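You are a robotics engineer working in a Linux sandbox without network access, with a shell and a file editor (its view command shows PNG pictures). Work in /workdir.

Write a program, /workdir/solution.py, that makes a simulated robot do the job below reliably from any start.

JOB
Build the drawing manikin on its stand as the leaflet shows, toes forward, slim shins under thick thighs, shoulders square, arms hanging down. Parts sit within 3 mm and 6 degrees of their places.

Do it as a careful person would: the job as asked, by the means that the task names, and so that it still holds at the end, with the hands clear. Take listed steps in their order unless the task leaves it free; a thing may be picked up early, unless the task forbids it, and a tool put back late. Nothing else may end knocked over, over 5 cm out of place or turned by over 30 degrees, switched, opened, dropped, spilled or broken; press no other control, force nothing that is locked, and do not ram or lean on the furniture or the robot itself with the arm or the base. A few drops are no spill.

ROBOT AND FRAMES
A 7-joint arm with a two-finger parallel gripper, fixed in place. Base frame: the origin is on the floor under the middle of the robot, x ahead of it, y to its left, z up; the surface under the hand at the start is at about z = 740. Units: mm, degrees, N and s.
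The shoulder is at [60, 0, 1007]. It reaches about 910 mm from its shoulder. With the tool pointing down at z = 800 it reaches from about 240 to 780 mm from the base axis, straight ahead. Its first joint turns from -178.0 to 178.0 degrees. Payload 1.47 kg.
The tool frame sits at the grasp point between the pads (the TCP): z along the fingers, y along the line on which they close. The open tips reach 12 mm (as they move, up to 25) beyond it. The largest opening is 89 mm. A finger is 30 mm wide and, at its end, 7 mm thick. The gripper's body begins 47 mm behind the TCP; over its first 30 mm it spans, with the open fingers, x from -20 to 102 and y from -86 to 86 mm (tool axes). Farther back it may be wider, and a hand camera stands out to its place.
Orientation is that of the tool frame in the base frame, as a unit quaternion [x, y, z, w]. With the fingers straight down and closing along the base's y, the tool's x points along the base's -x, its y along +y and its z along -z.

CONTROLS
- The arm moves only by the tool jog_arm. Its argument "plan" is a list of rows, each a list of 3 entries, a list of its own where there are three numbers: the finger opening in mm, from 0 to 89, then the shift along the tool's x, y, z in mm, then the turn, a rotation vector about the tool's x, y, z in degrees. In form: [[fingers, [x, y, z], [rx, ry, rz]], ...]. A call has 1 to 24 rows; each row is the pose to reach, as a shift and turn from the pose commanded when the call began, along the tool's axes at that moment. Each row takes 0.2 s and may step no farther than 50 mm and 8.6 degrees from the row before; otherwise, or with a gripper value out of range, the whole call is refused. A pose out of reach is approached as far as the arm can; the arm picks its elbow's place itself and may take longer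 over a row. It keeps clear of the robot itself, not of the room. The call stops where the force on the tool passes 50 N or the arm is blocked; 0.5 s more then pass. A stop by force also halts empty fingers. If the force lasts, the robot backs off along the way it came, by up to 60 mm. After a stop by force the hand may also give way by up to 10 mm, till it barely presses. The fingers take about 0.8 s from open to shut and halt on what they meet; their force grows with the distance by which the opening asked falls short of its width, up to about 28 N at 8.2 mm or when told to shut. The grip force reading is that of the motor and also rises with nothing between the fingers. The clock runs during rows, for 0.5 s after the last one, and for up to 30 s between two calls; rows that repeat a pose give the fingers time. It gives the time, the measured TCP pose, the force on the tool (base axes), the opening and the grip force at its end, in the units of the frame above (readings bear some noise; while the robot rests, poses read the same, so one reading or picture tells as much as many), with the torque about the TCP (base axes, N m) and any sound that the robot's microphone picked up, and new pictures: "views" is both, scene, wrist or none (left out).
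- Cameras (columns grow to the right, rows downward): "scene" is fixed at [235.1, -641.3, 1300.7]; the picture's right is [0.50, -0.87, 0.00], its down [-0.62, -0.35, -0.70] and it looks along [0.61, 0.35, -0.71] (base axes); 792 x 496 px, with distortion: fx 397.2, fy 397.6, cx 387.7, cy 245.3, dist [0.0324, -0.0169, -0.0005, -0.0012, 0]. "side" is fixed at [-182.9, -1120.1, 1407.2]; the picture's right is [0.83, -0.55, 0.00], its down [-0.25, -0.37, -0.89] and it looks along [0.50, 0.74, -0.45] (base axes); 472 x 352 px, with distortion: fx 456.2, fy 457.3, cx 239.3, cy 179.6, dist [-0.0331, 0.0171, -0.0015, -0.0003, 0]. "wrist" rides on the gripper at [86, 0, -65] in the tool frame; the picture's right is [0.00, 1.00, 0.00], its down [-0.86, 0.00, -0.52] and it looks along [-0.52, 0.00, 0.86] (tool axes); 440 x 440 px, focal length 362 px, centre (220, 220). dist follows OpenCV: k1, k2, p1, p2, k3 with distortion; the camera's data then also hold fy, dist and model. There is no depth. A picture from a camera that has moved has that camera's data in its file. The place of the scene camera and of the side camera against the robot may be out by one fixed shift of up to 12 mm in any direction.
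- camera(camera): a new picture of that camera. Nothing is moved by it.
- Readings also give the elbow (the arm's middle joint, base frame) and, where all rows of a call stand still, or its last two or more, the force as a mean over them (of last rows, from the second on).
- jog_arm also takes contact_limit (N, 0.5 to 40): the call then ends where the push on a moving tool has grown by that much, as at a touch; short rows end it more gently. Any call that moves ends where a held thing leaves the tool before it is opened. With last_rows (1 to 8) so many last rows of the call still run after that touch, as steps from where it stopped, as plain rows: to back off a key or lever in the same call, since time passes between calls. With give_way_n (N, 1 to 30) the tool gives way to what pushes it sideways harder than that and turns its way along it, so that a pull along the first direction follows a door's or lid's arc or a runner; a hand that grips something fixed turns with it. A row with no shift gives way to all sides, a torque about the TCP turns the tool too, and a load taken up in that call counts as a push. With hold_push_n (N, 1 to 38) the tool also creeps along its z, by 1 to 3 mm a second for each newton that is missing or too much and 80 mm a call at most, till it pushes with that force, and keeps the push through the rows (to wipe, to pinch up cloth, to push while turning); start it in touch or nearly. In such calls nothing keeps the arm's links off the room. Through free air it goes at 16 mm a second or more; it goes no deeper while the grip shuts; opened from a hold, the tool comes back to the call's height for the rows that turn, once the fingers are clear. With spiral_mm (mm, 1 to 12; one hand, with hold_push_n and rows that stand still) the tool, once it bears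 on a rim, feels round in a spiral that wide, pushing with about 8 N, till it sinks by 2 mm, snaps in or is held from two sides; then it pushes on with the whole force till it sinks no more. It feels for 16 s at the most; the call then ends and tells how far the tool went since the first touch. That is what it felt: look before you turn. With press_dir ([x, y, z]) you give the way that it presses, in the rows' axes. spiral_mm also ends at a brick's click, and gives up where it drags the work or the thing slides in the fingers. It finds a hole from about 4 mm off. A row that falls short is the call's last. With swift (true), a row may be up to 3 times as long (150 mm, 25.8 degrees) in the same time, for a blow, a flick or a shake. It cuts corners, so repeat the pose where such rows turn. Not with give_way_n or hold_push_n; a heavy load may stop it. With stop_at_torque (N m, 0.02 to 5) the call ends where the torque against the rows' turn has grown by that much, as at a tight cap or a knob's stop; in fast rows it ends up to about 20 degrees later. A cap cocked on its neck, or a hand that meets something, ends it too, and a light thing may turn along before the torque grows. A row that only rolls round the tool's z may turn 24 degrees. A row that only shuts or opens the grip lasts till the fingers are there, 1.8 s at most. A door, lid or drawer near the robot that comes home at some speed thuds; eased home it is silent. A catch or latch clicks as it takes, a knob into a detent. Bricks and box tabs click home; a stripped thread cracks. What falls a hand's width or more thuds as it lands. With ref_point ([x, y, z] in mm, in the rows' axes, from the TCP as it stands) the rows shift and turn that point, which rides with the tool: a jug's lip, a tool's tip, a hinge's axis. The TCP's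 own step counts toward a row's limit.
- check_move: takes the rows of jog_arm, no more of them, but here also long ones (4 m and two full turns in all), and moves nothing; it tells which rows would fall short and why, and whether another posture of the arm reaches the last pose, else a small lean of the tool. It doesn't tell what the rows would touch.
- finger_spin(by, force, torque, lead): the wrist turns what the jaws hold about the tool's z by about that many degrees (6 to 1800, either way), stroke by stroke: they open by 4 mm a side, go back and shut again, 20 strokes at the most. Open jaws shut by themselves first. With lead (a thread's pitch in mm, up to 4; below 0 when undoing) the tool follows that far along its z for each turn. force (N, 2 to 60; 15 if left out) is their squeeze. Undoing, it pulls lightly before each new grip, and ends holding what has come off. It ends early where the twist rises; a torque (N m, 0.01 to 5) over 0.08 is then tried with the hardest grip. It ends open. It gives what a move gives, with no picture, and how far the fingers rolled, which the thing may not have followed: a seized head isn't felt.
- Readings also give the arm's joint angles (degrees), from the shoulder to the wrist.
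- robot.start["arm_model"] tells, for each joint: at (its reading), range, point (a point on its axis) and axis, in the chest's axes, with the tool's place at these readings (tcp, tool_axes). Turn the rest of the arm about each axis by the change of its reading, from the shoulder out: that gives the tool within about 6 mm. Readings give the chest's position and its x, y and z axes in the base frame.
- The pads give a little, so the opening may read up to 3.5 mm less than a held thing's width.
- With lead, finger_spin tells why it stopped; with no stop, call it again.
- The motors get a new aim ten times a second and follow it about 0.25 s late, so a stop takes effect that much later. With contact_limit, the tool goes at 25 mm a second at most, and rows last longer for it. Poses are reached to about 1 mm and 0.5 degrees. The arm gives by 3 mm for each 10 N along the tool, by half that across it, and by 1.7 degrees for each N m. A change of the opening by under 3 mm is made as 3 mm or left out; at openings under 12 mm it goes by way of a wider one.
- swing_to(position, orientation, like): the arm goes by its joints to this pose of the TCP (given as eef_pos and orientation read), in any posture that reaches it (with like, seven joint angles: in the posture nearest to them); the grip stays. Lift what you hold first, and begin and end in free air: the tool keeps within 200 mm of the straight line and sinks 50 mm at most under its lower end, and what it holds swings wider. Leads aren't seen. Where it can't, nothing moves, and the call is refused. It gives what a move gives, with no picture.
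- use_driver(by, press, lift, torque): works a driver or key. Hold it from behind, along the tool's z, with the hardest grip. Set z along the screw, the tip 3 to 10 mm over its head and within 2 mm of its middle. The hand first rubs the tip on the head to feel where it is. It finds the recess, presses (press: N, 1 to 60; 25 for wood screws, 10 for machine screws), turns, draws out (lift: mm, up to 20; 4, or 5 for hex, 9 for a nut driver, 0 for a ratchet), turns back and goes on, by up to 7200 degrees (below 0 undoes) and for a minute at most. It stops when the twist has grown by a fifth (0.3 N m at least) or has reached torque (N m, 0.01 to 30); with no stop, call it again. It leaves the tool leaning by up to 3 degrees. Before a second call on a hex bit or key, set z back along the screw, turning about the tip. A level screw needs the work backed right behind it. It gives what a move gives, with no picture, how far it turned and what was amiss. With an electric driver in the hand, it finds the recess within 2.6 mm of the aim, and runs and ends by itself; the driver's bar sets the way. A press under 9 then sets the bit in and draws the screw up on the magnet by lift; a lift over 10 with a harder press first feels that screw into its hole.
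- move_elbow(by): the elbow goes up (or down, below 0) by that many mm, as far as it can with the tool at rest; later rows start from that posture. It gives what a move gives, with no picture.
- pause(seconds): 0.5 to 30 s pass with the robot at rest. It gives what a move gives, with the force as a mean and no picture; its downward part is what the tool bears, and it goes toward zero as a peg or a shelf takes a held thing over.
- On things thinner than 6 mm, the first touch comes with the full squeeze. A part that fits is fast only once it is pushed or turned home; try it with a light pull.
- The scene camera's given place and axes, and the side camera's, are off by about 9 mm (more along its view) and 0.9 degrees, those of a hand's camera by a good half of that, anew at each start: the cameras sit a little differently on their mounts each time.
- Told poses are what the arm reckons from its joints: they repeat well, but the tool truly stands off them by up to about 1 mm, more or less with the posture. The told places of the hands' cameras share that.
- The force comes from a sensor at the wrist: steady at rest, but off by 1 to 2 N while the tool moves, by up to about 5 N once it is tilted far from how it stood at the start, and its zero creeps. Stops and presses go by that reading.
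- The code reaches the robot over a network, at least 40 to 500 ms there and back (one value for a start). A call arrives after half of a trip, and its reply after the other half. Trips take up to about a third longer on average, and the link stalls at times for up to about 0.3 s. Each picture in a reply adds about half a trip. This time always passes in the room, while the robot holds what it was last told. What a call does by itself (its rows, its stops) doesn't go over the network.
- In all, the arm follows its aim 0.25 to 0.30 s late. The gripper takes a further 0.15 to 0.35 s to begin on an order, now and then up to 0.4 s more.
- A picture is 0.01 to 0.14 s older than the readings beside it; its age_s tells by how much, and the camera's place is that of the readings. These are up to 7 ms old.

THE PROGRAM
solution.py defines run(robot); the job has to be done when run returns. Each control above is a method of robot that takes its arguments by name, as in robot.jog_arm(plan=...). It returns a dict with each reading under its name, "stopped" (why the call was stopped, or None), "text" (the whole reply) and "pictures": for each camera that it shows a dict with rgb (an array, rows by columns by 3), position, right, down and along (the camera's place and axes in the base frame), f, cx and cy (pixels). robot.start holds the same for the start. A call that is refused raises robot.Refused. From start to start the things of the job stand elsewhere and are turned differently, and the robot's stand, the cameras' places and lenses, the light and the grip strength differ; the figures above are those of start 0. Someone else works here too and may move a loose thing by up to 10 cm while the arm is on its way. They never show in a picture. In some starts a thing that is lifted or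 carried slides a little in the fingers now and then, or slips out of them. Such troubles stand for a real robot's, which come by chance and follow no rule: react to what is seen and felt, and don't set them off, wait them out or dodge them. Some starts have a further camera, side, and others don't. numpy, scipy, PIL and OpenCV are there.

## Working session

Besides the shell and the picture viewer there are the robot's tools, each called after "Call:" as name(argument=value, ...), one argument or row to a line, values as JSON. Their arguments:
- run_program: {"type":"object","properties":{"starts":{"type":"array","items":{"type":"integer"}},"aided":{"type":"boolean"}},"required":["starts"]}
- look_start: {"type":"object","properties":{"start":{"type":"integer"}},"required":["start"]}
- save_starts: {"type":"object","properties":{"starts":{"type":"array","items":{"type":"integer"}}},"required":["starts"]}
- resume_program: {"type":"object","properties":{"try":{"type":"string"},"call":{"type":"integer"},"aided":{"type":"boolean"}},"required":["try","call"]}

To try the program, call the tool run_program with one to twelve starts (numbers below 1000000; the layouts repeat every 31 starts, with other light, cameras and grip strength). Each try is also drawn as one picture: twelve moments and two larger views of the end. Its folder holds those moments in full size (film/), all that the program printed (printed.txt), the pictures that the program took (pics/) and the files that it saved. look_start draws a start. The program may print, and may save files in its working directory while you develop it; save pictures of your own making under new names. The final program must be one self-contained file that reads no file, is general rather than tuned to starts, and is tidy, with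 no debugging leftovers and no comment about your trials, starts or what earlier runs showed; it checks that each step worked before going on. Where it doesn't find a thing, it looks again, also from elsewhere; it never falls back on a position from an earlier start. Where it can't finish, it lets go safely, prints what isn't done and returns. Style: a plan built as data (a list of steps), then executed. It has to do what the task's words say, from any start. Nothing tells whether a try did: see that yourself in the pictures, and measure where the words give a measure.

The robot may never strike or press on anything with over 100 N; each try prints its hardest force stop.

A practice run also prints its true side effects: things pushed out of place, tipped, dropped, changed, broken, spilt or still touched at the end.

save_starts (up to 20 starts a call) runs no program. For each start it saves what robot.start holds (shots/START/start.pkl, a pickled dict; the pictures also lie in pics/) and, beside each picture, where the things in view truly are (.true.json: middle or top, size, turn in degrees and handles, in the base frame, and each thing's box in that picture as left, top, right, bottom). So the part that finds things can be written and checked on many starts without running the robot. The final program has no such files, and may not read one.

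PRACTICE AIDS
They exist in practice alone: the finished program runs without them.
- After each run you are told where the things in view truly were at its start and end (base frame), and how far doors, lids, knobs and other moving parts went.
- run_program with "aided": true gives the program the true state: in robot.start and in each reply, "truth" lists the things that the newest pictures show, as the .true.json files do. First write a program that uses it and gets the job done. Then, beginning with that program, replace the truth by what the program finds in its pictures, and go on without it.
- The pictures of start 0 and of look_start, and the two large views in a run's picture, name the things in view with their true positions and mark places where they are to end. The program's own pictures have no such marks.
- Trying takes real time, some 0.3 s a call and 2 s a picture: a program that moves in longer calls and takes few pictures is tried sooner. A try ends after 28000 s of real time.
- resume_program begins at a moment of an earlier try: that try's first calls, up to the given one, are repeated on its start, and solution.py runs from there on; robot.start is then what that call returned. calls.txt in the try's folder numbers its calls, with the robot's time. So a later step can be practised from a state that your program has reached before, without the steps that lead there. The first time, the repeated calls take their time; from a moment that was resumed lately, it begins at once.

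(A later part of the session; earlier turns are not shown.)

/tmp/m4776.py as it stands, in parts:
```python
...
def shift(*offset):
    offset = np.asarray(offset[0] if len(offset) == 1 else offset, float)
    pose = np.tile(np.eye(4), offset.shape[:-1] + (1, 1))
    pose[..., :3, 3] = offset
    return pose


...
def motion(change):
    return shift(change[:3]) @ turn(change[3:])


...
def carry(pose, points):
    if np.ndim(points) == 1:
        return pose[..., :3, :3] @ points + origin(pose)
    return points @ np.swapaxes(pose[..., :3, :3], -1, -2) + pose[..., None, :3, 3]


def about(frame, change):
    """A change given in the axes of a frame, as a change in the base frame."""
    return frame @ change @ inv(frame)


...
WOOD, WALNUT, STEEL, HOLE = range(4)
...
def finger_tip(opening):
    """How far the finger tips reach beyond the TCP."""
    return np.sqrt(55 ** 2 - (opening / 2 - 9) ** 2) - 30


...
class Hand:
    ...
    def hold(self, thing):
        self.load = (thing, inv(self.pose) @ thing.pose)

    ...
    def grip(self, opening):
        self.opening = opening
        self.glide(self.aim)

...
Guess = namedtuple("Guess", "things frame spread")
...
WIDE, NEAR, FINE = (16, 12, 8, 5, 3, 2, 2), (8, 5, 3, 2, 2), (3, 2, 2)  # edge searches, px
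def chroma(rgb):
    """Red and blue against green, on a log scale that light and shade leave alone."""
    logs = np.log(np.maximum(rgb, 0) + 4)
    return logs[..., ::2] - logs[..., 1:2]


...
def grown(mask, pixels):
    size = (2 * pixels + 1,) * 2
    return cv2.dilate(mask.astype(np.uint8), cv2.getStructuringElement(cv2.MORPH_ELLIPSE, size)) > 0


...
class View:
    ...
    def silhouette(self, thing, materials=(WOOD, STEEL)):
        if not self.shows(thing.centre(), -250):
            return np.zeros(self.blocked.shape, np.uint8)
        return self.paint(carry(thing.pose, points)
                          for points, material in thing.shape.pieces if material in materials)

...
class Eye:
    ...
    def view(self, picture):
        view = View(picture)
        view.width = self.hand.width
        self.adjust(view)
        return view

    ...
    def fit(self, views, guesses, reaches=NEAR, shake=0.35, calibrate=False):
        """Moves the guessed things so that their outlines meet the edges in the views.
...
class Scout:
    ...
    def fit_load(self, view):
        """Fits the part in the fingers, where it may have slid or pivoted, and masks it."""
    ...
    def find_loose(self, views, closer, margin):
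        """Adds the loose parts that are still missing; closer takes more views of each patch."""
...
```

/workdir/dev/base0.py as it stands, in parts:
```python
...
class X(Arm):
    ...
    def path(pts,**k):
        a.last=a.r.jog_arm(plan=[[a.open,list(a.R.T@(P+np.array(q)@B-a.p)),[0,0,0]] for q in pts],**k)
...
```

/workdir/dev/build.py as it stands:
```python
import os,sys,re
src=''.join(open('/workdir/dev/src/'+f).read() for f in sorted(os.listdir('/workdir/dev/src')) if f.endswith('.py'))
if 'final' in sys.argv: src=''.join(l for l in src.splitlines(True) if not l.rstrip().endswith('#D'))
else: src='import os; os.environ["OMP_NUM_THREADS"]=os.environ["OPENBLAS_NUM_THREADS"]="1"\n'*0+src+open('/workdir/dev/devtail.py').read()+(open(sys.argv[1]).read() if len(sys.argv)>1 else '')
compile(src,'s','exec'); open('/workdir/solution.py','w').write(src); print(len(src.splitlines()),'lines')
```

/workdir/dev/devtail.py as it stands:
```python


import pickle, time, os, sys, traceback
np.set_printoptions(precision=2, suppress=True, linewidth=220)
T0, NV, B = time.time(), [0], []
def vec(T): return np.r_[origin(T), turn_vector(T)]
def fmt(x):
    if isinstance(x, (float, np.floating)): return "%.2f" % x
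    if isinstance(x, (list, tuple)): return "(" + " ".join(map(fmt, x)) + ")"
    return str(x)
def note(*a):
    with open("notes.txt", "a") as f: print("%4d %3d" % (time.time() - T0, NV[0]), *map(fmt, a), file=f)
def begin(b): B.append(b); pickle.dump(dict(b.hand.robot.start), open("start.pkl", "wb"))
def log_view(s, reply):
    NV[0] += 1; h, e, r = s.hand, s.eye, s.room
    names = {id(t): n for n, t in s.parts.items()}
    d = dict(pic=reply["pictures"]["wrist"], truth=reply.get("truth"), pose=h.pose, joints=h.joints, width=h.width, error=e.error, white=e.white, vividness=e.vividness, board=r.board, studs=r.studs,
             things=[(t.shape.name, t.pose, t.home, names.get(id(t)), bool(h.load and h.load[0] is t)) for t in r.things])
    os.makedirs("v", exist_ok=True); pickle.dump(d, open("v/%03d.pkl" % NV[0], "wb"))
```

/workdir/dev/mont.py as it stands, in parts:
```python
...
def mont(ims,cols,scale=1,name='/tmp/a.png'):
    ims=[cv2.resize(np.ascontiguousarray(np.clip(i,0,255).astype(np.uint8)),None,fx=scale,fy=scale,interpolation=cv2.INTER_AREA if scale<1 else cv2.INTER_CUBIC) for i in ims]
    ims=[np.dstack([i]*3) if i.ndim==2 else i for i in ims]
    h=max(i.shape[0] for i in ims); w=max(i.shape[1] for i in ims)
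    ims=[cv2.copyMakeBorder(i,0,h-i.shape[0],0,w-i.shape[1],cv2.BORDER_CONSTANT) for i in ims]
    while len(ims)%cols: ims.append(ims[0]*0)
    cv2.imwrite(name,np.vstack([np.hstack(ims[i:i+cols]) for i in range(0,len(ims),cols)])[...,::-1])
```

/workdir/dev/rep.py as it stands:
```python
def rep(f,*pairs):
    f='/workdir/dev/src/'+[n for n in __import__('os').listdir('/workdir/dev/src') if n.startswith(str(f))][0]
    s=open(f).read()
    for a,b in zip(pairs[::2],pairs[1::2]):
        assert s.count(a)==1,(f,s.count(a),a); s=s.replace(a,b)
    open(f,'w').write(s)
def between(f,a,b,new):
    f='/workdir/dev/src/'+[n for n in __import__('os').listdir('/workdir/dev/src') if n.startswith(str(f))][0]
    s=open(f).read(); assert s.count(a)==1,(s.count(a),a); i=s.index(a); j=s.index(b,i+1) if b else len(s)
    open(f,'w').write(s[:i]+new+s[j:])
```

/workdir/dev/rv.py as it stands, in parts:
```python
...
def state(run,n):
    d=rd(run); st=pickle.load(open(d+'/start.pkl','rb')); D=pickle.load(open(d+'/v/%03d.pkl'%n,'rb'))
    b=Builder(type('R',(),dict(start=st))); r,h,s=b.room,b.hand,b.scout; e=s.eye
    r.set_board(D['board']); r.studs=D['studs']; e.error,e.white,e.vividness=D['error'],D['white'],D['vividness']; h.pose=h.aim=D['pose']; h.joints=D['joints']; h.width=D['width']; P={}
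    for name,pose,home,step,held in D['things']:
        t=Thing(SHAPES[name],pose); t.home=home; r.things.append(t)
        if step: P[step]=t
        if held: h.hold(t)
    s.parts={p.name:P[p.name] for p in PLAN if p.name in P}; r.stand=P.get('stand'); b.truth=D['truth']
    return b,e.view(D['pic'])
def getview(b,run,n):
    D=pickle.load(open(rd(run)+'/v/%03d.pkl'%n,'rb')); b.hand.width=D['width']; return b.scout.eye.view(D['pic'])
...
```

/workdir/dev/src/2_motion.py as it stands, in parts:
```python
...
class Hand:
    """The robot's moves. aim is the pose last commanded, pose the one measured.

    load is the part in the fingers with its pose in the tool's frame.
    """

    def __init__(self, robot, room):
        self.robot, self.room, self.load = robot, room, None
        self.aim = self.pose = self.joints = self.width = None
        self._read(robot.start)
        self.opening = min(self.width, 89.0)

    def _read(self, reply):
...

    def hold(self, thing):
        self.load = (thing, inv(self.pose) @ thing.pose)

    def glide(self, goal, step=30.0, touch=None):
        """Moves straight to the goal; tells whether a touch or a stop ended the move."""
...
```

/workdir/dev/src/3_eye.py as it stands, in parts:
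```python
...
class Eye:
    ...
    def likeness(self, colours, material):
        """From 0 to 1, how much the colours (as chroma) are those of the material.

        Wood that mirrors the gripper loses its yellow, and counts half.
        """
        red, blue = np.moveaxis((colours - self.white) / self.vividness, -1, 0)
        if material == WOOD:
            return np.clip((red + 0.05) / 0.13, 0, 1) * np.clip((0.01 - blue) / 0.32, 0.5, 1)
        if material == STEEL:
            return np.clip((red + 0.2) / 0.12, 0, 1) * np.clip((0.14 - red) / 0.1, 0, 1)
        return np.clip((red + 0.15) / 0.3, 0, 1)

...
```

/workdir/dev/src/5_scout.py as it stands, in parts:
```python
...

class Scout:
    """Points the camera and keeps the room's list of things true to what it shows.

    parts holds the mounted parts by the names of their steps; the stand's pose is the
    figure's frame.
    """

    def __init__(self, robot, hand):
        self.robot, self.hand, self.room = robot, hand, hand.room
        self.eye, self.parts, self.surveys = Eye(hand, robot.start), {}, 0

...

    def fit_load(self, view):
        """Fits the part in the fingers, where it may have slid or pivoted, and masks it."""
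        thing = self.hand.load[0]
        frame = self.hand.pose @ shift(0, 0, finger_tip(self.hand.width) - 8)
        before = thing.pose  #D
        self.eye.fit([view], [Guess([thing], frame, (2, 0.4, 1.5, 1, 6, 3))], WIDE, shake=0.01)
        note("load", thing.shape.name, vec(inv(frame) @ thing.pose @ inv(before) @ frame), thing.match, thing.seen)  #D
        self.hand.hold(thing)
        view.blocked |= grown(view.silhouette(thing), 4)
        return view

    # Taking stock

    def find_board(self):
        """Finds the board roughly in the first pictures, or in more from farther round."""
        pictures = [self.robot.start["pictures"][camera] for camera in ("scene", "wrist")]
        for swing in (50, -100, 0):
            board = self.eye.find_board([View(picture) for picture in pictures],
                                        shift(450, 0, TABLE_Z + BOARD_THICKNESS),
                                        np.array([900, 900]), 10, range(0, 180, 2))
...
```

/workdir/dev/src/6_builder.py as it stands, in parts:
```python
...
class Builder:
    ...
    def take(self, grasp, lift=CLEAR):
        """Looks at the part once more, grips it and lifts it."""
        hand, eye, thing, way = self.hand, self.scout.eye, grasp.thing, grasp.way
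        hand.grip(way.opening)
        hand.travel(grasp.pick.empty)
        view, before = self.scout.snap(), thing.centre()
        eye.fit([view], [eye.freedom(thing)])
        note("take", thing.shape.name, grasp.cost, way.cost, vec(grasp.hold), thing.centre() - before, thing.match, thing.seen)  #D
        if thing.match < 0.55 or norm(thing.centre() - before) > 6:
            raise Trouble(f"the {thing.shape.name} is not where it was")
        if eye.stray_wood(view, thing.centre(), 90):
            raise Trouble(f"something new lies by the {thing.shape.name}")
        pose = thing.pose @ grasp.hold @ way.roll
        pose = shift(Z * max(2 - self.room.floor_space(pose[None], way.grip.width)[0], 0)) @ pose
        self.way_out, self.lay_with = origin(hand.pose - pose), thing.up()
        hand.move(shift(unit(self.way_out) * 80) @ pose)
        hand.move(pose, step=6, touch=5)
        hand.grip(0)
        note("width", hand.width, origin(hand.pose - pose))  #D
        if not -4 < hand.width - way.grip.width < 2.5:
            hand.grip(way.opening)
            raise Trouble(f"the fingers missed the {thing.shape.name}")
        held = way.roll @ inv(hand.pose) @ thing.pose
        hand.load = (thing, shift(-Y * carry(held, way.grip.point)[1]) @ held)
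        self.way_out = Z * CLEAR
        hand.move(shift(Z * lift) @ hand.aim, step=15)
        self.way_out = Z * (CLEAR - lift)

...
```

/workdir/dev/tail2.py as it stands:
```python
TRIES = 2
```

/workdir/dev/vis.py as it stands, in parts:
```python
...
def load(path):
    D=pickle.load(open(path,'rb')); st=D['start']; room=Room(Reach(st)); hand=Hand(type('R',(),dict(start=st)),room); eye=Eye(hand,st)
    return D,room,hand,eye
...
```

View /tmp/a.png

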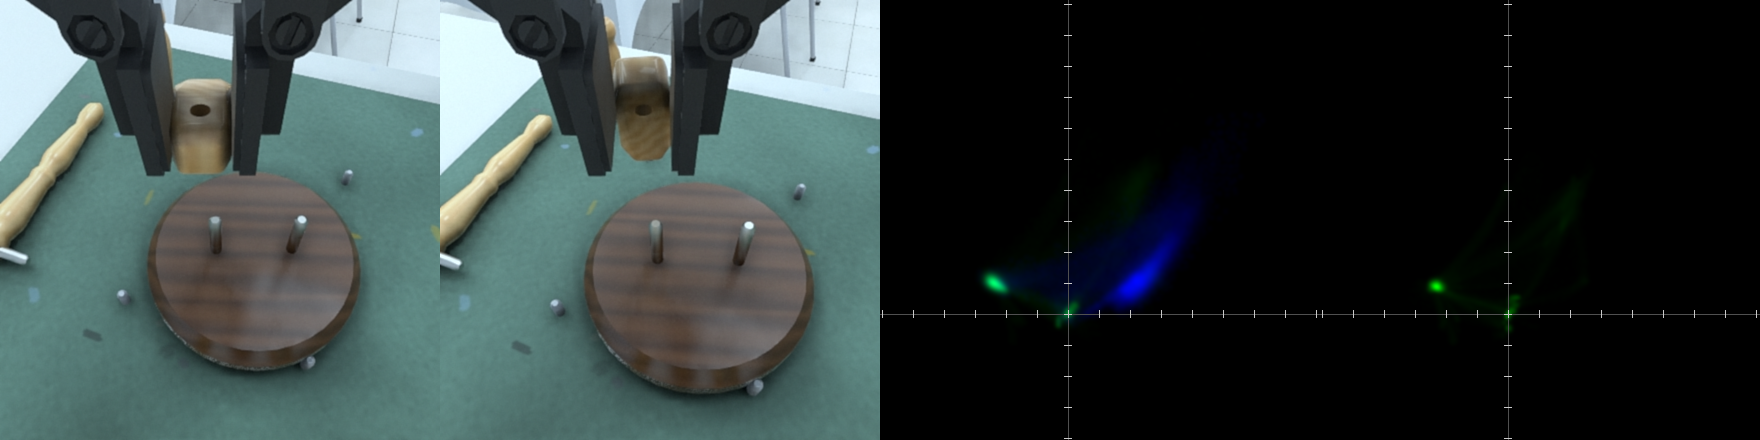

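```bash
cd /workdir/dev; export OMP_NUM_THREADS=1; ls /workdir/runs/022_start2/film; cat > tmp/t3.py <<'E'
import sys; sys.path.insert(0,'/workdir/dev')
from rv import *
ims=[]
for run,ns in (('022_0',(21,22,23,24,49,50,51,52)),('022_2',(31,32,33,34,35,36))):
    P=np.zeros((440,440,3))
    for n in ns:
        b,v=state(run,n); e=b.scout.eye
        wood=sum(v.silhouette(t,[WOOD]) for t in b.room.things)>0; wal=v.silhouette(b.room.stand,[WALNUT])>0
        for ch,m in ((0,~grown(~wood|v.blocked,2)),(2,~grown(~wal|wood|v.blocked,2)),(1,~grown(wal|wood|v.blocked,4))):
            c=(v.chroma[m]-e.white)/e.vividness
            H=np.histogram2d(c[:,1],c[:,0],440,[(-1,.4),(-.6,.8)])[0]; P[...,ch]+=H/max(H.sum(),1)
    P=cv2.GaussianBlur(P,(0,0),1.5); P=255*(P/P.max((0,1)))**.4; P[314,:]=80; P[:,188]=80
    for k in range(0,430,31): P[k+4,184:192]=200; P[310:318,k+2]=200
    ims.append(P); print(e.white,e.vividness)
mont(ims,2)
E
python tmp/t3.py; python - <<'E'
import pickle,numpy as np
for n in (39,40):
    D=pickle.load(open('/workdir/runs/022_start2/v/%03d.pkl'%n,'rb')); print(D['width'],D['pose'].round(2),[t for t in D['truth'] if 'foot' in t['name'] or 'stand' in t['name']])
E
```

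```text
00_0s.png
01_18s.png
02_35s.png
03_56s.png
04_104s.png
05_124s.png
06_156s.png
07_214s.png
08_250s.png
09_293s.png
10_345s.png
11_402s.png
[ 0.03 -0.03] 0.9797376
[-0.11  0.05] 1.0206989
20.4 [[ 4.300e-01  9.000e-01  0.000e+00  6.363e+02]
 [ 9.000e-01 -4.300e-01 -0.000e+00  9.730e+01]
 [-0.000e+00  0.000e+00 -1.000e+00  8.771e+02]
 [ 0.000e+00  0.000e+00  0.000e+00  1.000e+00]] [{'name': 'manikin stand', 'centre': [615.0, 106.0, 774.0], 'size': [114.0, 114.0, 50.0], 'yaw': 154.0, 'tilt': 0, 'foot_top_z': [749.0, 799.0]}, {'name': 'manikin foot', 'centre': [337.0, 342.0, 757.0], 'size': [21.0, 48.0, 16.0], 'yaw': -108.0, 'tilt': 0, 'foot_top_z': [749.0, 765.0]}, {'name': 'manikin foot', 'centre': [632.0, 88.0, 857.0], 'size': [21.0, 48.0, 16.0], 'yaw': -26.0, 'tilt': 6, 'foot_top_z': [847.0, 867.0]}]
19.6 [[ 3.900e-01  9.200e-01 -2.000e-02  6.357e+02]
 [ 9.100e-01 -3.900e-01 -1.000e-01  9.750e+01]
 [-1.000e-01  2.000e-02 -1.000e+00  8.693e+02]
 [ 0.000e+00  0.000e+00  0.000e+00  1.000e+00]] [{'name': 'manikin stand', 'centre': [615.0, 106.0, 774.0], 'size': [114.0, 114.0, 50.0], 'yaw': 154.0, 'tilt': 0, 'foot_top_z': [749.0, 799.0]}, {'name': 'manikin foot', 'centre': [337.0, 342.0, 757.0], 'size': [21.0, 48.0, 16.0], 'yaw': -108.0, 'tilt': 0, 'foot_top_z': [749.0, 765.0]}, {'name': 'manikin foot', 'centre': [626.0, 73.0, 838.0], 'size': [21.0, 48.0, 16.0], 'yaw': -20.0, 'tilt': 74, 'foot_top_z': [813.0, 863.0]}]
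```

View /tmp/a.png

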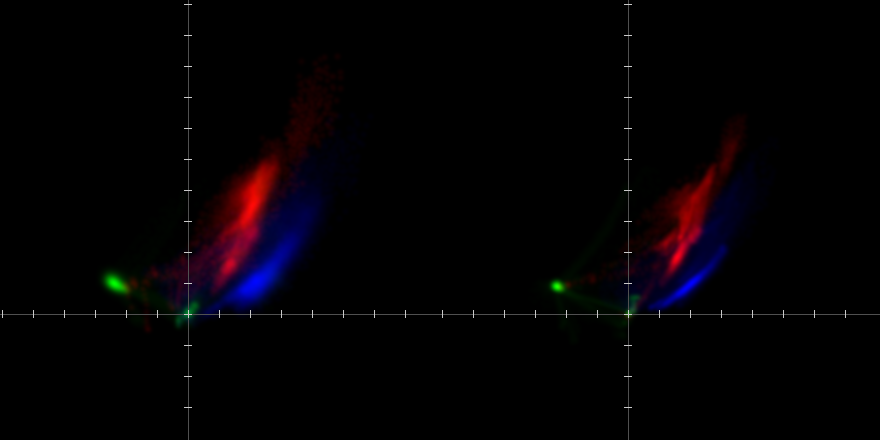

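```bash
cd /workdir/dev; export OMP_NUM_THREADS=1; cat > tmp/e1.py <<'E'
import sys; sys.path.insert(0,'/workdir/dev')
from rep import *
rep(3,'''            return np.clip((red + 0.05) / 0.13, 0, 1) * np.clip((0.01 - blue) / 0.32, 0.5, 1)
''','''            return (np.clip((red + 0.05) / 0.13, 0, 1) * np.clip((0.01 - blue) / 0.32, 0.5, 1)
                    * np.clip((0.18 - blue - 1.3 * red) / 0.14, 0, 1))
''')
between(5,'    def fit_load','    # Taking stock','''    def fit_load(self, view):
        """Fits the part in the fingers, where it may have slid or pivoted, and masks it."""
        hand, thing = self.hand, self.hand.load[0]
        frame = hand.pose @ shift(0, 0, finger_tip(hand.width) - 8)

        def match_from(slide):
            thing.pose = about(frame, motion(slide)) @ hand.pose @ hand.gripped
            self.eye.fit([view], [Guess([thing], frame, (2, 0.5, 0.7, 1.5, 4, 3))], WIDE, shake=0.01)
            return thing.match + 0.1 * thing.marks - 0.01 * norm(slide[:3]) - 0.002 * norm(slide[3:])

        if match_from(np.zeros(6)) < 0.7:
            match_from(max(SLIDES, key=match_from))
        note("load", thing.shape.name, vec(inv(frame) @ thing.pose @ inv(hand.pose @ hand.gripped) @ frame), thing.match, thing.marks, thing.seen)  #D
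        hand.load = (thing, inv(hand.pose) @ thing.pose)
        view.blocked |= grown(view.silhouette(thing), 4)
        return view

''')
rep(5,'''

class Scout:''','''# Ways in which a part may have slid and pivoted between the fingers.
SLIDES = np.array(list(product((0, 6, -6), [0], (0, 4, 8), [0], (0, 9, -9, 20, -20, 35, -35), [0])))


class Scout:''')
rep(2,'''    def hold(self, thing):
        self.load = (thing, inv(self.pose) @ thing.pose)

''','','''    load is the part in the fingers with its pose in the tool's frame.
''','''    load is the part in the fingers with its pose in the tool's frame; gripped is that
    pose as it was when the fingers closed.
''','''self.robot, self.room, self.load = robot, room, None''','''self.robot, self.room, self.load, self.gripped = robot, room, None, None''')
rep(6,'''        hand.load = (thing, shift(-Y * carry(held, way.grip.point)[1]) @ held)
''','''        hand.gripped = shift(-Y * carry(held, way.grip.point)[1]) @ held
        hand.load = (thing, hand.gripped)
''')
E
python tmp/e1.py; sed -i 's/if held: h.hold(t)/if held: h.load=(t,inv(h.pose)@t.pose); h.gripped=D.get("gripped",h.load[1])/' rv.py; sed -i 's/d = dict(pic=/d = dict(gripped=h.gripped, pic=/' devtail.py
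cat > tmp/t3.py <<'E'
import sys; sys.path.insert(0,'/workdir/dev')
from rv import *
ims=[]
for run,n0,ns in (('022_0',21,(21,22,23,24,28,33)),('022_0',49,(49,52,55)),('022_2',31,(31,33,37,40))):
    anchor=state(run,n0)[0].hand.load[1]
    for n in ns:
        b,v=state(run,n); b.hand.gripped=anchor; t=time.time(); b.scout.fit_load(v); print(n,time.time()-t)
for run in ('022_0','022_2'):
    b,v=state(run,15); vs=[getview(b,run,n) for n in range(1,15)]; b.room.things=[b.room.stand]; b.scout.find_loose(vs,False,150)
E
python tmp/t3.py; python build.py tail2.py
```

```text
load foot [ 0.75  1.03  0.2   0.58  2.18 -0.51] 0.90 0.63 62.00
21 0.045990943908691406
load foot [ 0.57  1.32  0.38  0.93  0.61 -0.54] 0.72 0.56 61.00
22 0.04320788383483887
load foot [ 1.01  1.1  -0.02  0.36  1.67 -0.5 ] 0.93 0.56 54.00
23 0.04169440269470215
load foot [ 0.84  1.11 -0.08  0.65  1.8  -0.05] 0.92 0.63 62.00
24 0.11025786399841309
load foot [ 1.12  0.9  -0.09  0.51  1.32  0.05] 0.92 0.63 61.00
28 0.16942620277404785
load foot [ 1.25  1.23 -0.27  0.94  0.13  0.58] 0.90 0.63 50.00
33 0.0481874942779541
load foot [-1.25 -0.43  0.57 -0.53 -0.73  1.02] 0.95 0.63 37.00
49 0.041681528091430664
load foot [-1.05 -0.7   0.14 -0.9   1.6   0.47] 0.86 0.63 28.00
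52 0.04389452934265137
load foot [-1.74 -0.31  0.43 -0.68  1.58 -0.06] 0.94 0.63 36.00
55 0.06679701805114746
load foot [ 2.02  0.55  1.18 -0.55 -0.4  -0.84] 0.95 0.66 43.00
31 0.08146834373474121
load foot [ 2.32  0.71  1.17  0.19 -0.6   1.65] 0.91 0.66 44.00
33 0.043071746826171875
load foot [ 0.01  0.33  0.27  0.06  5.08 -1.14] 1.00 0.64 35.00
37 0.03836488723754883
load foot [-5.04  0.24 -0.22  0.11 -2.43  0.48] 0.64 -0.64 36.00
40 2.7684786319732666
patch 349 hips [452.26  18.64 764.24] [-0. -0.  1.] 1.07 1.00
patch 309 arm [441.07 271.46 757.86] [0.27 0.96 0.03] 1.03 1.00
patch 292 arm [ 459.11 -518.66  758.48] [ 0.27 -0.96  0.02] 1.01 1.00
patch 256 chest [ 538.16 -409.69  781.93] [-0. -0.  1.] 1.05 0.99
patch 143 foot [ 397.25 -461.09  757.89] [-0. -0.  1.] 1.01 0.98
patch 125 foot [311.24 122.22 757.43] [-0. -0.  1.] 1.07 1.00
patch 120 waist ball [439.8  212.34 758.99] [-0. -0.  1.] 1.05 1.00
patch 58 thigh [293.08  28.04 787.57] [-0. -0.  1.] 1.02 1.00
patch 54 head [ 576.17 -288.7   778.34] [ 0. -0.  1.] 1.00 1.00
patch 53 arm [ 550.68 -444.85  757.63] [0.27 0.96 0.01] 0.10 0.15
patch 53 thigh [582.13 -65.52 787.38] [ 0. -0.  1.] 1.04 1.00
patch 51 shin [401.78  41.36 784.02] [-0. -0.  1.] 1.07 1.00
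patch 28 shin [ 328.53 -166.42  784.05] [-0. -0.  1.] 1.05 1.00
patch 372 arm [711.97   0.26 757.51] [ 0.23 -0.97  0.03] 1.01 1.00
patch 356 hips [178.81 424.77 764.25] [-0. -0.  1.] 1.06 0.99
patch 313 arm [155.73 561.   757.83] [0.27 0.96 0.03] 1.02 1.00
patch 244 chest [632.85 253.57 780.89] [0. 0. 1.] 1.04 1.00
patch 129 foot [396.41 372.09 757.29] [-0. -0.  1.] 1.03 0.99
patch 126 foot [341.98 342.19 757.39] [-0. -0.  1.] 1.04 1.00
patch 109 waist ball [376.25 445.86 758.67] [ 0. -0.  1.] 1.06 1.00
patch 73 thigh [302.74 272.88 787.67] [-0. -0.  1.] 1.06 1.00
patch 69 head [412.69 193.25 778.19] [ 0. -0.  1.] 1.00 1.00
patch 52 thigh [721.69 172.66 787.01] [-0.  0.  1.] 1.02 1.00
patch 46 shin [105.55 464.55 783.84] [-0. -0.  1.] 1.03 0.98
patch 27 shin [609.84 -46.6  783.47] [-0. -0.  1.] 1.05 1.00
1688 lines
```

Call:
run_program(
  starts=[0,2,5,6],
  aided=true,
)

```text
start 0: the program ran to its end; ended at 590 s after 309 calls; force stops 0; side effects: none; picture: runs/023_start0/film.png
truly, at the start (base frame, mm): manikin stand middle [458.0, -176.0, 774.0], turned 94.0 degrees; manikin foot middle [310.0, 126.0, 757.0], turned -130.0 degrees; manikin shin middle [404.0, 42.0, 791.0], turned 139.0 degrees; manikin thigh middle [295.0, 29.0, 795.0], turned -84.0 degrees; manikin foot middle [404.0, -459.0, 757.0], turned 100.0 degrees; manikin shin middle [330.0, -166.0, 791.0], turned 21.0 degrees; manikin thigh middle [584.0, -65.0, 795.0], turned -3.0 degrees; manikin hips middle [454.0, 19.0, 783.0], turned -85.0 degrees; manikin waist ball middle [442.0, 213.0, 759.0], turned 168.0 degrees; manikin chest middle [540.0, -409.0, 787.0], turned 141.0 degrees; manikin head middle [578.0, -288.0, 775.0], turned -145.0 degrees; manikin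 arm middle [434.0, 264.0, 757.0], turned 91.0 degrees; manikin arm middle [452.0, -509.0, 757.0], turned -89.0 degrees; manikin work board middle [441.0, -123.0, 750.0], turned -89.0 degrees; manikin leaflet middle [764.0, -80.0, 873.0], turned -80.0 degrees
truly, at the end (base frame, mm): manikin stand middle [612.0, -73.0, 772.0], turned -138.0 degrees; manikin foot middle [482.0, -211.0, 757.0], turned 0.0 degrees; manikin shin middle [404.0, 42.0, 791.0], turned 139.0 degrees; manikin thigh middle [295.0, 29.0, 795.0], turned -84.0 degrees; manikin foot middle [404.0, -459.0, 757.0], turned 100.0 degrees; manikin shin middle [330.0, -166.0, 791.0], turned 21.0 degrees; manikin thigh middle [654.0, -286.0, 754.0], turned 166.0 degrees; manikin hips middle [454.0, 19.0, 783.0], turned -85.0 degrees; manikin waist ball middle [442.0, 213.0, 759.0], turned 168.0 degrees; manikin chest middle [540.0, -409.0, 787.0], turned 141.0 degrees; manikin head middle [578.0, -288.0, 775.0], turned -145.0 degrees; manikin arm middle [434.0, 261.0, 755.0], turned 91.0 degrees; manikin arm middle [452.0, -507.0, 755.0], turned -89.0 degrees; manikin work board middle [441.0, -123.0, 750.0], turned -89.0 degrees; manikin leaflet middle [767.0, -80.0, 873.0], turned -80.0 degrees
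left foot: the left foot does not go on its pin
left foot: there is no good grip on the foot
Not done: left foot, right foot, left shin, right shin, left thigh, right thigh, hips, waist ball, chest, head, left arm, right arm

start 2: the program ran to its end; ended at 445 s after 318 calls; force stops 0; side effects: none; picture: runs/023_start2/film.png
truly, at the start (base frame, mm): manikin stand middle [617.0, 105.0, 774.0], turned 154.0 degrees; manikin foot middle [337.0, 342.0, 757.0], turned -108.0 degrees; manikin shin middle [105.0, 463.0, 791.0], turned 30.0 degrees; manikin thigh middle [302.0, 272.0, 795.0], turned -9.0 degrees; manikin foot middle [394.0, 375.0, 757.0], turned -163.0 degrees; manikin shin middle [609.0, -48.0, 791.0], turned -102.0 degrees; manikin thigh middle [721.0, 172.0, 795.0], turned 86.0 degrees; manikin hips middle [178.0, 424.0, 783.0], turned -175.0 degrees; manikin waist ball middle [376.0, 445.0, 759.0], turned -115.0 degrees; manikin chest middle [632.0, 253.0, 787.0], turned -60.0 degrees; manikin head middle [412.0, 192.0, 775.0], turned -117.0 degrees; manikin arm middle [155.0, 547.0, 757.0], turned 135.0 degrees; manikin arm middle [699.0, -1.0, 757.0], turned -45.0 degrees
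truly, at the end (base frame, mm): manikin stand middle [616.0, 106.0, 774.0], turned 155.0 degrees; manikin foot middle [337.0, 342.0, 757.0], turned -108.0 degrees; manikin shin middle [105.0, 463.0, 791.0], turned 30.0 degrees; manikin thigh middle [302.0, 272.0, 795.0], turned -9.0 degrees; manikin foot middle [462.0, 288.0, 757.0], turned -1.0 degrees; manikin shin middle [609.0, -48.0, 791.0], turned -102.0 degrees; manikin thigh middle [721.0, 172.0, 795.0], turned 86.0 degrees; manikin hips middle [178.0, 423.0, 783.0], turned -175.0 degrees; manikin waist ball middle [376.0, 445.0, 759.0], turned -115.0 degrees; manikin chest middle [632.0, 253.0, 787.0], turned -60.0 degrees; manikin head middle [412.0, 192.0, 775.0], turned -117.0 degrees; manikin arm middle [156.0, 546.0, 755.0], turned 135.0 degrees; manikin arm middle [697.0, 0.0, 755.0], turned -45.0 degrees; manikin work board middle [426.0, 272.0, 750.0], turned -45.0 degrees; manikin leaflet middle [698.0, 443.0, 873.0], turned -42.0 degrees
left foot: the left foot does not go on its pin
left foot: the left foot does not go on its pin
Not done: left foot, right foot, left shin, right shin, left thigh, right thigh, hips, waist ball, chest, head, left arm, right arm

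start 5: the program ran to its end; ended at 567 s after 306 calls; force stops 0; side effects: none; picture: runs/023_start5/film.png
truly, at the start (base frame, mm): manikin stand middle [373.0, 455.0, 774.0], turned 61.0 degrees; manikin foot middle [268.0, 328.0, 757.0], turned 26.0 degrees; manikin shin middle [141.0, 471.0, 791.0], turned -107.0 degrees; manikin thigh middle [444.0, 330.0, 795.0], turned 167.0 degrees; manikin foot middle [320.0, 356.0, 757.0], turned 48.0 degrees; manikin shin middle [603.0, 170.0, 791.0], turned 141.0 degrees; manikin thigh middle [518.0, 82.0, 795.0], turned 111.0 degrees; manikin hips middle [245.0, 689.0, 783.0], turned 133.0 degrees; manikin waist ball middle [29.0, 589.0, 759.0], turned 179.0 degrees; manikin chest middle [399.0, 250.0, 787.0], turned 101.0 degrees; manikin head middle [530.0, 353.0, 775.0], turned 135.0 degrees; manikin arm middle [102.0, 660.0, 757.0], turned 136.0 degrees; manikin arm middle [656.0, 121.0, 757.0], turned -44.0 degrees
truly, at the end (base frame, mm): manikin stand middle [373.0, 454.0, 774.0], turned 88.0 degrees; manikin foot middle [144.0, 565.0, 757.0], turned 1.0 degrees; manikin shin middle [141.0, 471.0, 791.0], turned -107.0 degrees; manikin thigh middle [444.0, 330.0, 795.0], turned 167.0 degrees; manikin foot middle [240.0, 409.0, 757.0], turned 89.0 degrees; manikin shin middle [604.0, 170.0, 791.0], turned 141.0 degrees; manikin thigh middle [518.0, 82.0, 795.0], turned 111.0 degrees; manikin hips middle [245.0, 689.0, 783.0], turned 133.0 degrees; manikin waist ball middle [29.0, 589.0, 759.0], turned 179.0 degrees; manikin chest middle [399.0, 250.0, 787.0], turned 101.0 degrees; manikin head middle [530.0, 353.0, 775.0], turned 135.0 degrees; manikin arm middle [104.0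, 659.0, 755.0], turned 136.0 degrees; manikin arm middle [654.0, 123.0, 755.0], turned -44.0 degrees; manikin work board middle [378.0, 390.0, 750.0], turned -44.0 degrees
left foot: the left foot does not go on its pin
left foot: the left foot does not go on its pin
Not done: left foot, right foot, left shin, right shin, left thigh, right thigh, hips, waist ball, chest, head, left arm, right arm

start 6: the program ran to its end; ended at 366 s after 254 calls; force stops 0; side effects: none; picture: runs/023_start6/film.png
truly, at the start (base frame, mm): manikin stand middle [391.0, 432.0, 774.0], turned 111.0 degrees; manikin foot middle [-62.0, 583.0, 757.0], turned 154.0 degrees; manikin shin middle [126.0, 702.0, 791.0], turned 94.0 degrees; manikin thigh middle [123.0, 553.0, 795.0], turned -122.0 degrees; manikin foot middle [486.0, 188.0, 757.0], turned 163.0 degrees; manikin shin middle [306.0, 238.0, 791.0], turned 129.0 degrees; manikin thigh middle [343.0, 302.0, 795.0], turned 23.0 degrees; manikin hips middle [234.0, 450.0, 783.0], turned 22.0 degrees; manikin waist ball middle [254.0, 620.0, 759.0], turned -121.0 degrees; manikin chest middle [569.0, 281.0, 787.0], turned 84.0 degrees; manikin head middle [209.0, 299.0, 775.0], turned 31.0 degrees; manikin arm middle [9.0, 682.0, 757.0], turned 136.0 degrees; manikin arm middle [566.0, 145.0, 757.0], turned -44.0 degrees; manikin work board middle [286.0, 412.0, 750.0], turned -44.0 degrees
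truly, at the end (base frame, mm): manikin stand middle [283.0, 459.0, 789.0], turned 114.0 degrees; manikin foot middle [114.0, 428.0, 757.0], turned 46.0 degrees; manikin shin middle [127.0, 702.0, 791.0], turned 94.0 degrees; manikin thigh middle [123.0, 553.0, 795.0], turned -122.0 degrees; manikin foot middle [486.0, 188.0, 757.0], turned 163.0 degrees; manikin shin middle [306.0, 238.0, 791.0], turned 129.0 degrees; manikin thigh middle [343.0, 302.0, 795.0], turned 23.0 degrees; manikin hips middle [208.0, 450.0, 783.0], turned 11.0 degrees; manikin waist ball middle [254.0, 620.0, 759.0], turned -121.0 degrees; manikin chest middle [569.0, 281.0, 787.0], turned 84.0 degrees; manikin head middle [209.0, 299.0, 775.0], turned 31.0 degrees; manikin arm middle [11.0, 680.0, 755.0], turned 136.0 degrees; manikin arm middle [564.0, 147.0, 755.0], turned -44.0 degrees; manikin work board middle [286.0, 412.0, 750.0], turned -44.0 degrees; manikin leaflet middle [518.0, 626.0, 873.0], turned -54.0 degrees
left foot: the figure is not as it was left
overview: the stand is not to be made out
overview: the stand is not to be made out
Not done: left foot, right foot, left shin, right shin, left thigh, right thigh, hips, waist ball, chest, head, left arm, right arm
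```

```bash
cd /workdir/runs; for s in 0 2 5 6; do echo == $s; grep -v "patch\|filled" 023_start$s/notes.txt | cut -c1-170 | head -34; done
```

```text
== 0
   0   0 STEP overview
 189  14 stock [-6.29 -1.13 -8.37 -0.7  -0.23  0.01] [ 439.06 -122.87  749.  ] [ 455.76 -176.44  748.82    0.      0.     93.97] () (stand)
 189  14 STEP stand
 189  14 turn 50
 220  15 take stand 0 0 [ -0.     0.    48.19 127.28 127.28  -0.  ] [ 0.39  0.49 -0.26] 1.00 388.00
 229  15 width 45.90 [-0.15  0.15  0.06]
 273  19 stand [ 0.79 -1.6   0.09 -0.    0.    0.24] 0.98 0.62
 273  19 STEP left foot
 296  20 take foot 51.40 0 [  -0.     -0.     27.99 -127.28  127.28    0.  ] [-0.07  0.7   0.25] 1.00 75.00
 307  20 width 20.50 [-0.19  0.   -0.03]
 329  21 load foot [ 0.58  1.14  0.28  0.71  3.14 -0.43] 0.92 0.63 60.00
 335  22 load foot [ 0.63  0.9   0.6   0.31  2.63 -0.67] 0.83 0.41 60.00
 340  23 load foot [ 0.84  1.47  0.36  0.65  2.78 -0.37] 0.90 0.63 52.00
 340  23 sight 3 ((stand [ 0. -0.  0.  0.  0.  0.] 0.99 895.00))
 340  23 pins [ 0.  0. 30.] 0
 350  23 peck [0. 0.] [-0.32  0.25 -1.67]
 359  23 peck [1.7 0. ] [ 0.48  0.25 -1.57]
 367  23 peck [0.85 1.47] [-0.17 -0.52 -1.57]
 375  23 peck [-0.85  1.47] [-0.07  0.28 -1.67]
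 384  23 peck [-1.7  0. ] [ 0.08  0.55 -1.97]
 392  23 peck [-0.85 -1.47] [-0.47 -0.38 -3.77]
 400  23 peck [ 0.85 -1.47] [-0.17  0.42 -1.87]
 411  24 load foot [ 0.38  1.14 -0.15  0.65  0.86  0.15] 0.93 0.56 60.00
 416  25 load foot [ 0.69  1.25  0.02  0.04  0.3  -0.45] 0.82 0.63 60.00
 422  26 load foot [ 0.46  1.49 -0.19  0.68  0.4   0.07] 0.90 0.56 51.00
 422  26 sight 3 ((stand [ 0. -0.  0.  0.  0. -0.] 0.99 893.00))
 422  26 pins [ 0.  0. 30.] 0
 432  26 peck [0. 0.] [-0.52 -0.74 -2.68]
 441  26 peck [1.7 0. ] [ 1.08  0.46 -1.58]
 450  26 peck [0.85 1.47] [-0.37  0.39 -1.68]
 458  26 peck [-0.85  1.47] [ 0.03  0.69 -1.58]
 466  26 peck [-1.7  0. ] [ 0.18  0.06 -1.78]
 476  26 peck [-0.85 -1.47] [-0.07  0.43 -9.18]
 488  26 seat [-0.49 -1.11 21.12]
== 2
   0   0 STEP overview
 169  14 stock [-5.91  2.06  0.89  0.16  0.14  0.36] [426.47 273.95 749.  ] [618.27 105.73 748.46   0.     0.   154.62] () (stand)
 169  14 STEP stand
 170  14 turn 0
 170  14 STEP left foot
 209  15 take foot 36.01 7.50 [  -0.     -0.     28.89 -127.28  127.28    0.  ] [0.11 0.41 0.25] 1.00 78.00
 216  15 width 20.40 [ 0.42 -0.65  0.43]
 232  16 load foot [-2.11 -0.21 -0.22  0.18  3.44  0.17] 0.90 0.00 49.00
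 237  17 load foot [-2.11 -0.21 -0.28  0.33  2.37 -0.24] 0.73 0.00 52.00
 242  18 load foot [-2.07 -0.58  0.14 -0.12  3.19  0.98] 0.75 0.64 56.00
 243  18 sight 3 ((stand [ 0.  0. -0.  0.  0. -0.] 0.99 925.00))
 243  18 pins [ 0.  0. 30.] 0
 249  18 peck [0. 0.] [ 0.63 -0.38 -1.08]
 256  18 peck [1.7 0. ] [ 0.13  0.22 -1.08]
 263  18 peck [0.85 1.47] [-0.12 -0.16 -0.88]
 269  18 peck [-0.85  1.47] [ 0.08  0.14 -1.18]
 275  18 peck [-1.7  0. ] [-0.57  0.52 -0.98]
 281  18 peck [-0.85 -1.47] [ 0.38 -0.71 -3.08]
 288  18 peck [ 0.85 -1.47] [-0.22 -0.01 -1.28]
 297  19 load foot [-2.17 -0.42  0.07 -0.09  3.49  0.08] 0.92 0.29 49.00
 303  20 load foot [-2.16 -0.12 -0.14  0.05  3.17 -0.02] 0.83 0.00 52.00
 308  21 load foot [-2.34 -0.46  0.02 -0.2   2.17  0.77] 0.74 0.64 57.00
 308  21 sight 3 ((stand [ 0.  0.  0.  0.  0. -0.] 0.99 933.00))
 308  21 pins [ 0.  0. 30.] 0
 317  21 peck [0. 0.] [ 0.38  0.02 -1.27]
 323  21 peck [1.7 0. ] [-0.52 -0.28 -1.17]
 330  21 peck [0.85 1.47] [ 0.53  0.55 -1.57]
 336  21 peck [-0.85  1.47] [ 0.13  0.25 -1.47]
 344  21 peck [-1.7  0. ] [-0.22 -0.48 -1.57]
 351  21 peck [-0.85 -1.47] [ 0.63 -0.51 -9.17]
 360  21 seat [-0.48 -1.58 22.64]
 364  22 load foot [-2.38 -0.6  -0.1  -0.46  1.09  0.4 ] 0.91 0.64 64.00
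 364  22 seated [ 0.37 -1.32 22.76  1.19  0.1   0.59]
 373  23 load foot [-1.9  -0.16 -0.19  0.02  2.38  0.17] 0.90 0.00 49.00
== 5
   0   0 STEP overview
 187  14 stock [ 0.16  3.23  6.93 -0.24 -0.04 -0.53] [375.99 391.21 749.  ] [371.3  456.1  749.1    0.     0.    61.63] () (stand)
 187  14 STEP stand
 188  14 turn 25
 218  15 take stand 0 0 [ -0.     0.    48.19 127.28 127.28  -0.  ] [ 0.18 -0.05  0.03] 1.00 422.00
 228  15 width 46.00 [0.12 0.05 0.28]
 274  19 stand [ 1.26 -0.59  0.28 -0.   -0.   -0.  ] 0.96 0.48
 274  19 STEP left foot
 289  20 take foot 36.44 7.50 [ -0.     0.    28.89 127.28 127.28  -0.  ] [ 0.08 -0.27 -0.06] 1.00 68.00
 299  20 width 20.50 [-0.31  0.43 -0.17]
 316  21 load foot [-2.66 -0.06  0.34  0.85 -0.39  0.19] 0.95 0.66 37.00
 324  22 load foot [-2.29 -0.27  0.43  0.65 -0.25  1.21] 0.89 0.66 44.00
 331  23 load foot [-2.56 -0.17  0.38  0.6  -0.23  1.21] 0.89 0.66 44.00
 331  23 sight 3 ((stand [ 0.  0.  0.  0. -0. -0.] 0.93 1100.00))
 331  23 pins [ 0.  0. 30.] 0
 342  23 peck [0. 0.] [-0.37  0.56 -4.09]
 351  23 peck [1.7 0. ] [ 0.53  0.56 -3.09]
 363  23 peck [0.85 1.47] [ 0.88 -0.31 -3.29]
 372  23 peck [-0.85  1.47] [-0.52 -0.71 -4.19]
 383  23 peck [-1.7  0. ] [ 0.43  0.36 -4.69]
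 394  23 peck [-0.85 -1.47] [-0.12  0.23 -9.19]
 406  23 seat [ 0.14 -0.01 -0.41]
 412  24 load foot [  7.41  -0.37   0.48   0.56 -11.24   2.26] 0.51 0.00 37.00
 412  24 seated [ -0.52   7.97   0.05 -10.6   -0.21  -1.12]
 432  25 load foot [-2.3  -0.45  0.44  0.84 -0.86  0.3 ] 0.87 0.66 38.00
 440  26 load foot [-2.46 -0.32  0.53  0.41 -0.94  0.59] 0.96 0.66 45.00
 448  27 load foot [-2.45 -0.21  0.44  0.43 -0.91  0.54] 0.93 0.66 45.00
 448  27 sight 3 ((stand [ 0.  0.  0.  0. -0.  0.] 0.95 1101.00))
 448  27 pins [ 0.  0. 30.] 0
 459  27 peck [0. 0.] [-0.49  0.2  -4.77]
 471  27 peck [1.7 0. ] [ 0.51  0.5  -3.27]
 480  27 peck [0.85 1.47] [ 0.26  0.12 -3.17]
 491  27 peck [-0.85  1.47] [ 0.26 -0.88 -3.87]
 501  27 peck [-1.7  0. ] [ 0.11  0.2  -4.67]
== 6
   0   0 STEP overview
 182  14 stock [ -3.13  -3.22 -10.7   -0.29   0.03  -0.54] [287.24 410.88 749.  ] [391.31 433.26 748.87  -0.     0.   110.9 ] () (stand)
 182  14 STEP stand
 183  14 turn -30
 217  15 take stand 0 0 [ -0.     0.    48.19 127.28 127.28  -0.  ] [ 0.04  0.03 -0.15] 0.99 385.00
 225  15 width 46.00 [ 0.14 -0.19 -0.31]
 263  19 stand [ 1.22  0.22  0.09  0.   -0.   -0.05] 0.97 0.44
 263  19 STEP left foot
 281  20 take foot 37.00 7.50 [ -0.     0.    28.89 127.28 127.28  -0.  ] [-0.29 -0.15  0.01] 1.00 63.00
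 289  20 width 20.30 [-0.3  -0.21 -0.19]
 310  21 load foot [ 0.09 -1.6   0.79  0.56 -0.45 -0.07] 0.93 0.63 40.00
 315  22 load foot [ 0.18 -1.43  0.78  0.34 -0.5   0.07] 0.87 0.63 39.00
 320  23 load foot [ 0.23 -1.48  0.37 -0.18 -2.66 -0.83] 0.96 0.62 23.00
 320  23 sight 3 ((stand [-0. -0. -0. -0. -0. -0.] 0.96 1014.00))
 320  23 pins [ 0.  0. 30.] 0
 331  23 peck [0. 0.] [-0.4   0.88 -3.94]
 338  23 peck [1.7 0. ] [ 0.8  -0.42 -2.74]
 344  23 peck [0.85 1.47] [ 0.15 -0.19 -2.94]
 353  23 peck [-0.85  1.47] [-0.15 -0.69 -4.44]
 360  23 peck [-1.7  0. ] [-0.2   0.58 -9.04]
 370  23 seat [-1.66  0.67 21.36]
 374  24 load foot [ 0.26 -1.38  0.27  0.34  1.31  0.5 ] 0.90 0.62 29.00
 374  24 seated [-0.4  -0.9  21.47  4.1   0.34 -1.22]
 383  25 load foot [-0.51 -1.48  0.7   0.26  1.19  0.24] 0.90 0.62 39.00
 388  26 load foot [-0.57 -1.14  0.63  0.16  1.15  0.48] 0.89 0.62 37.00
 392  27 load foot [-0.35 -1.18  0.32  0.49 -0.61  0.42] 0.96 0.57 23.00
 393  27 sight 3 ((stand [ 0.  0.  0.  0. -0. -0.] 0.95 1016.00))
 393  27 pins [ 0.  0. 30.] 0
 401  27 peck [0. 0.] [-0.1   0.41 -3.82]
 409  27 peck [1.7 0. ] [ 0.    0.31 -3.42]
 417  27 peck [0.85 1.47] [ 0.05 -0.27 -3.62]
 424  27 peck [-0.85  1.47] [-0.45 -0.17 -4.62]
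 430  27 peck [-1.7  0. ] [ 0.3   0.11 -8.22]
 442  27 seat [-1.34  0.37 21.09]
```

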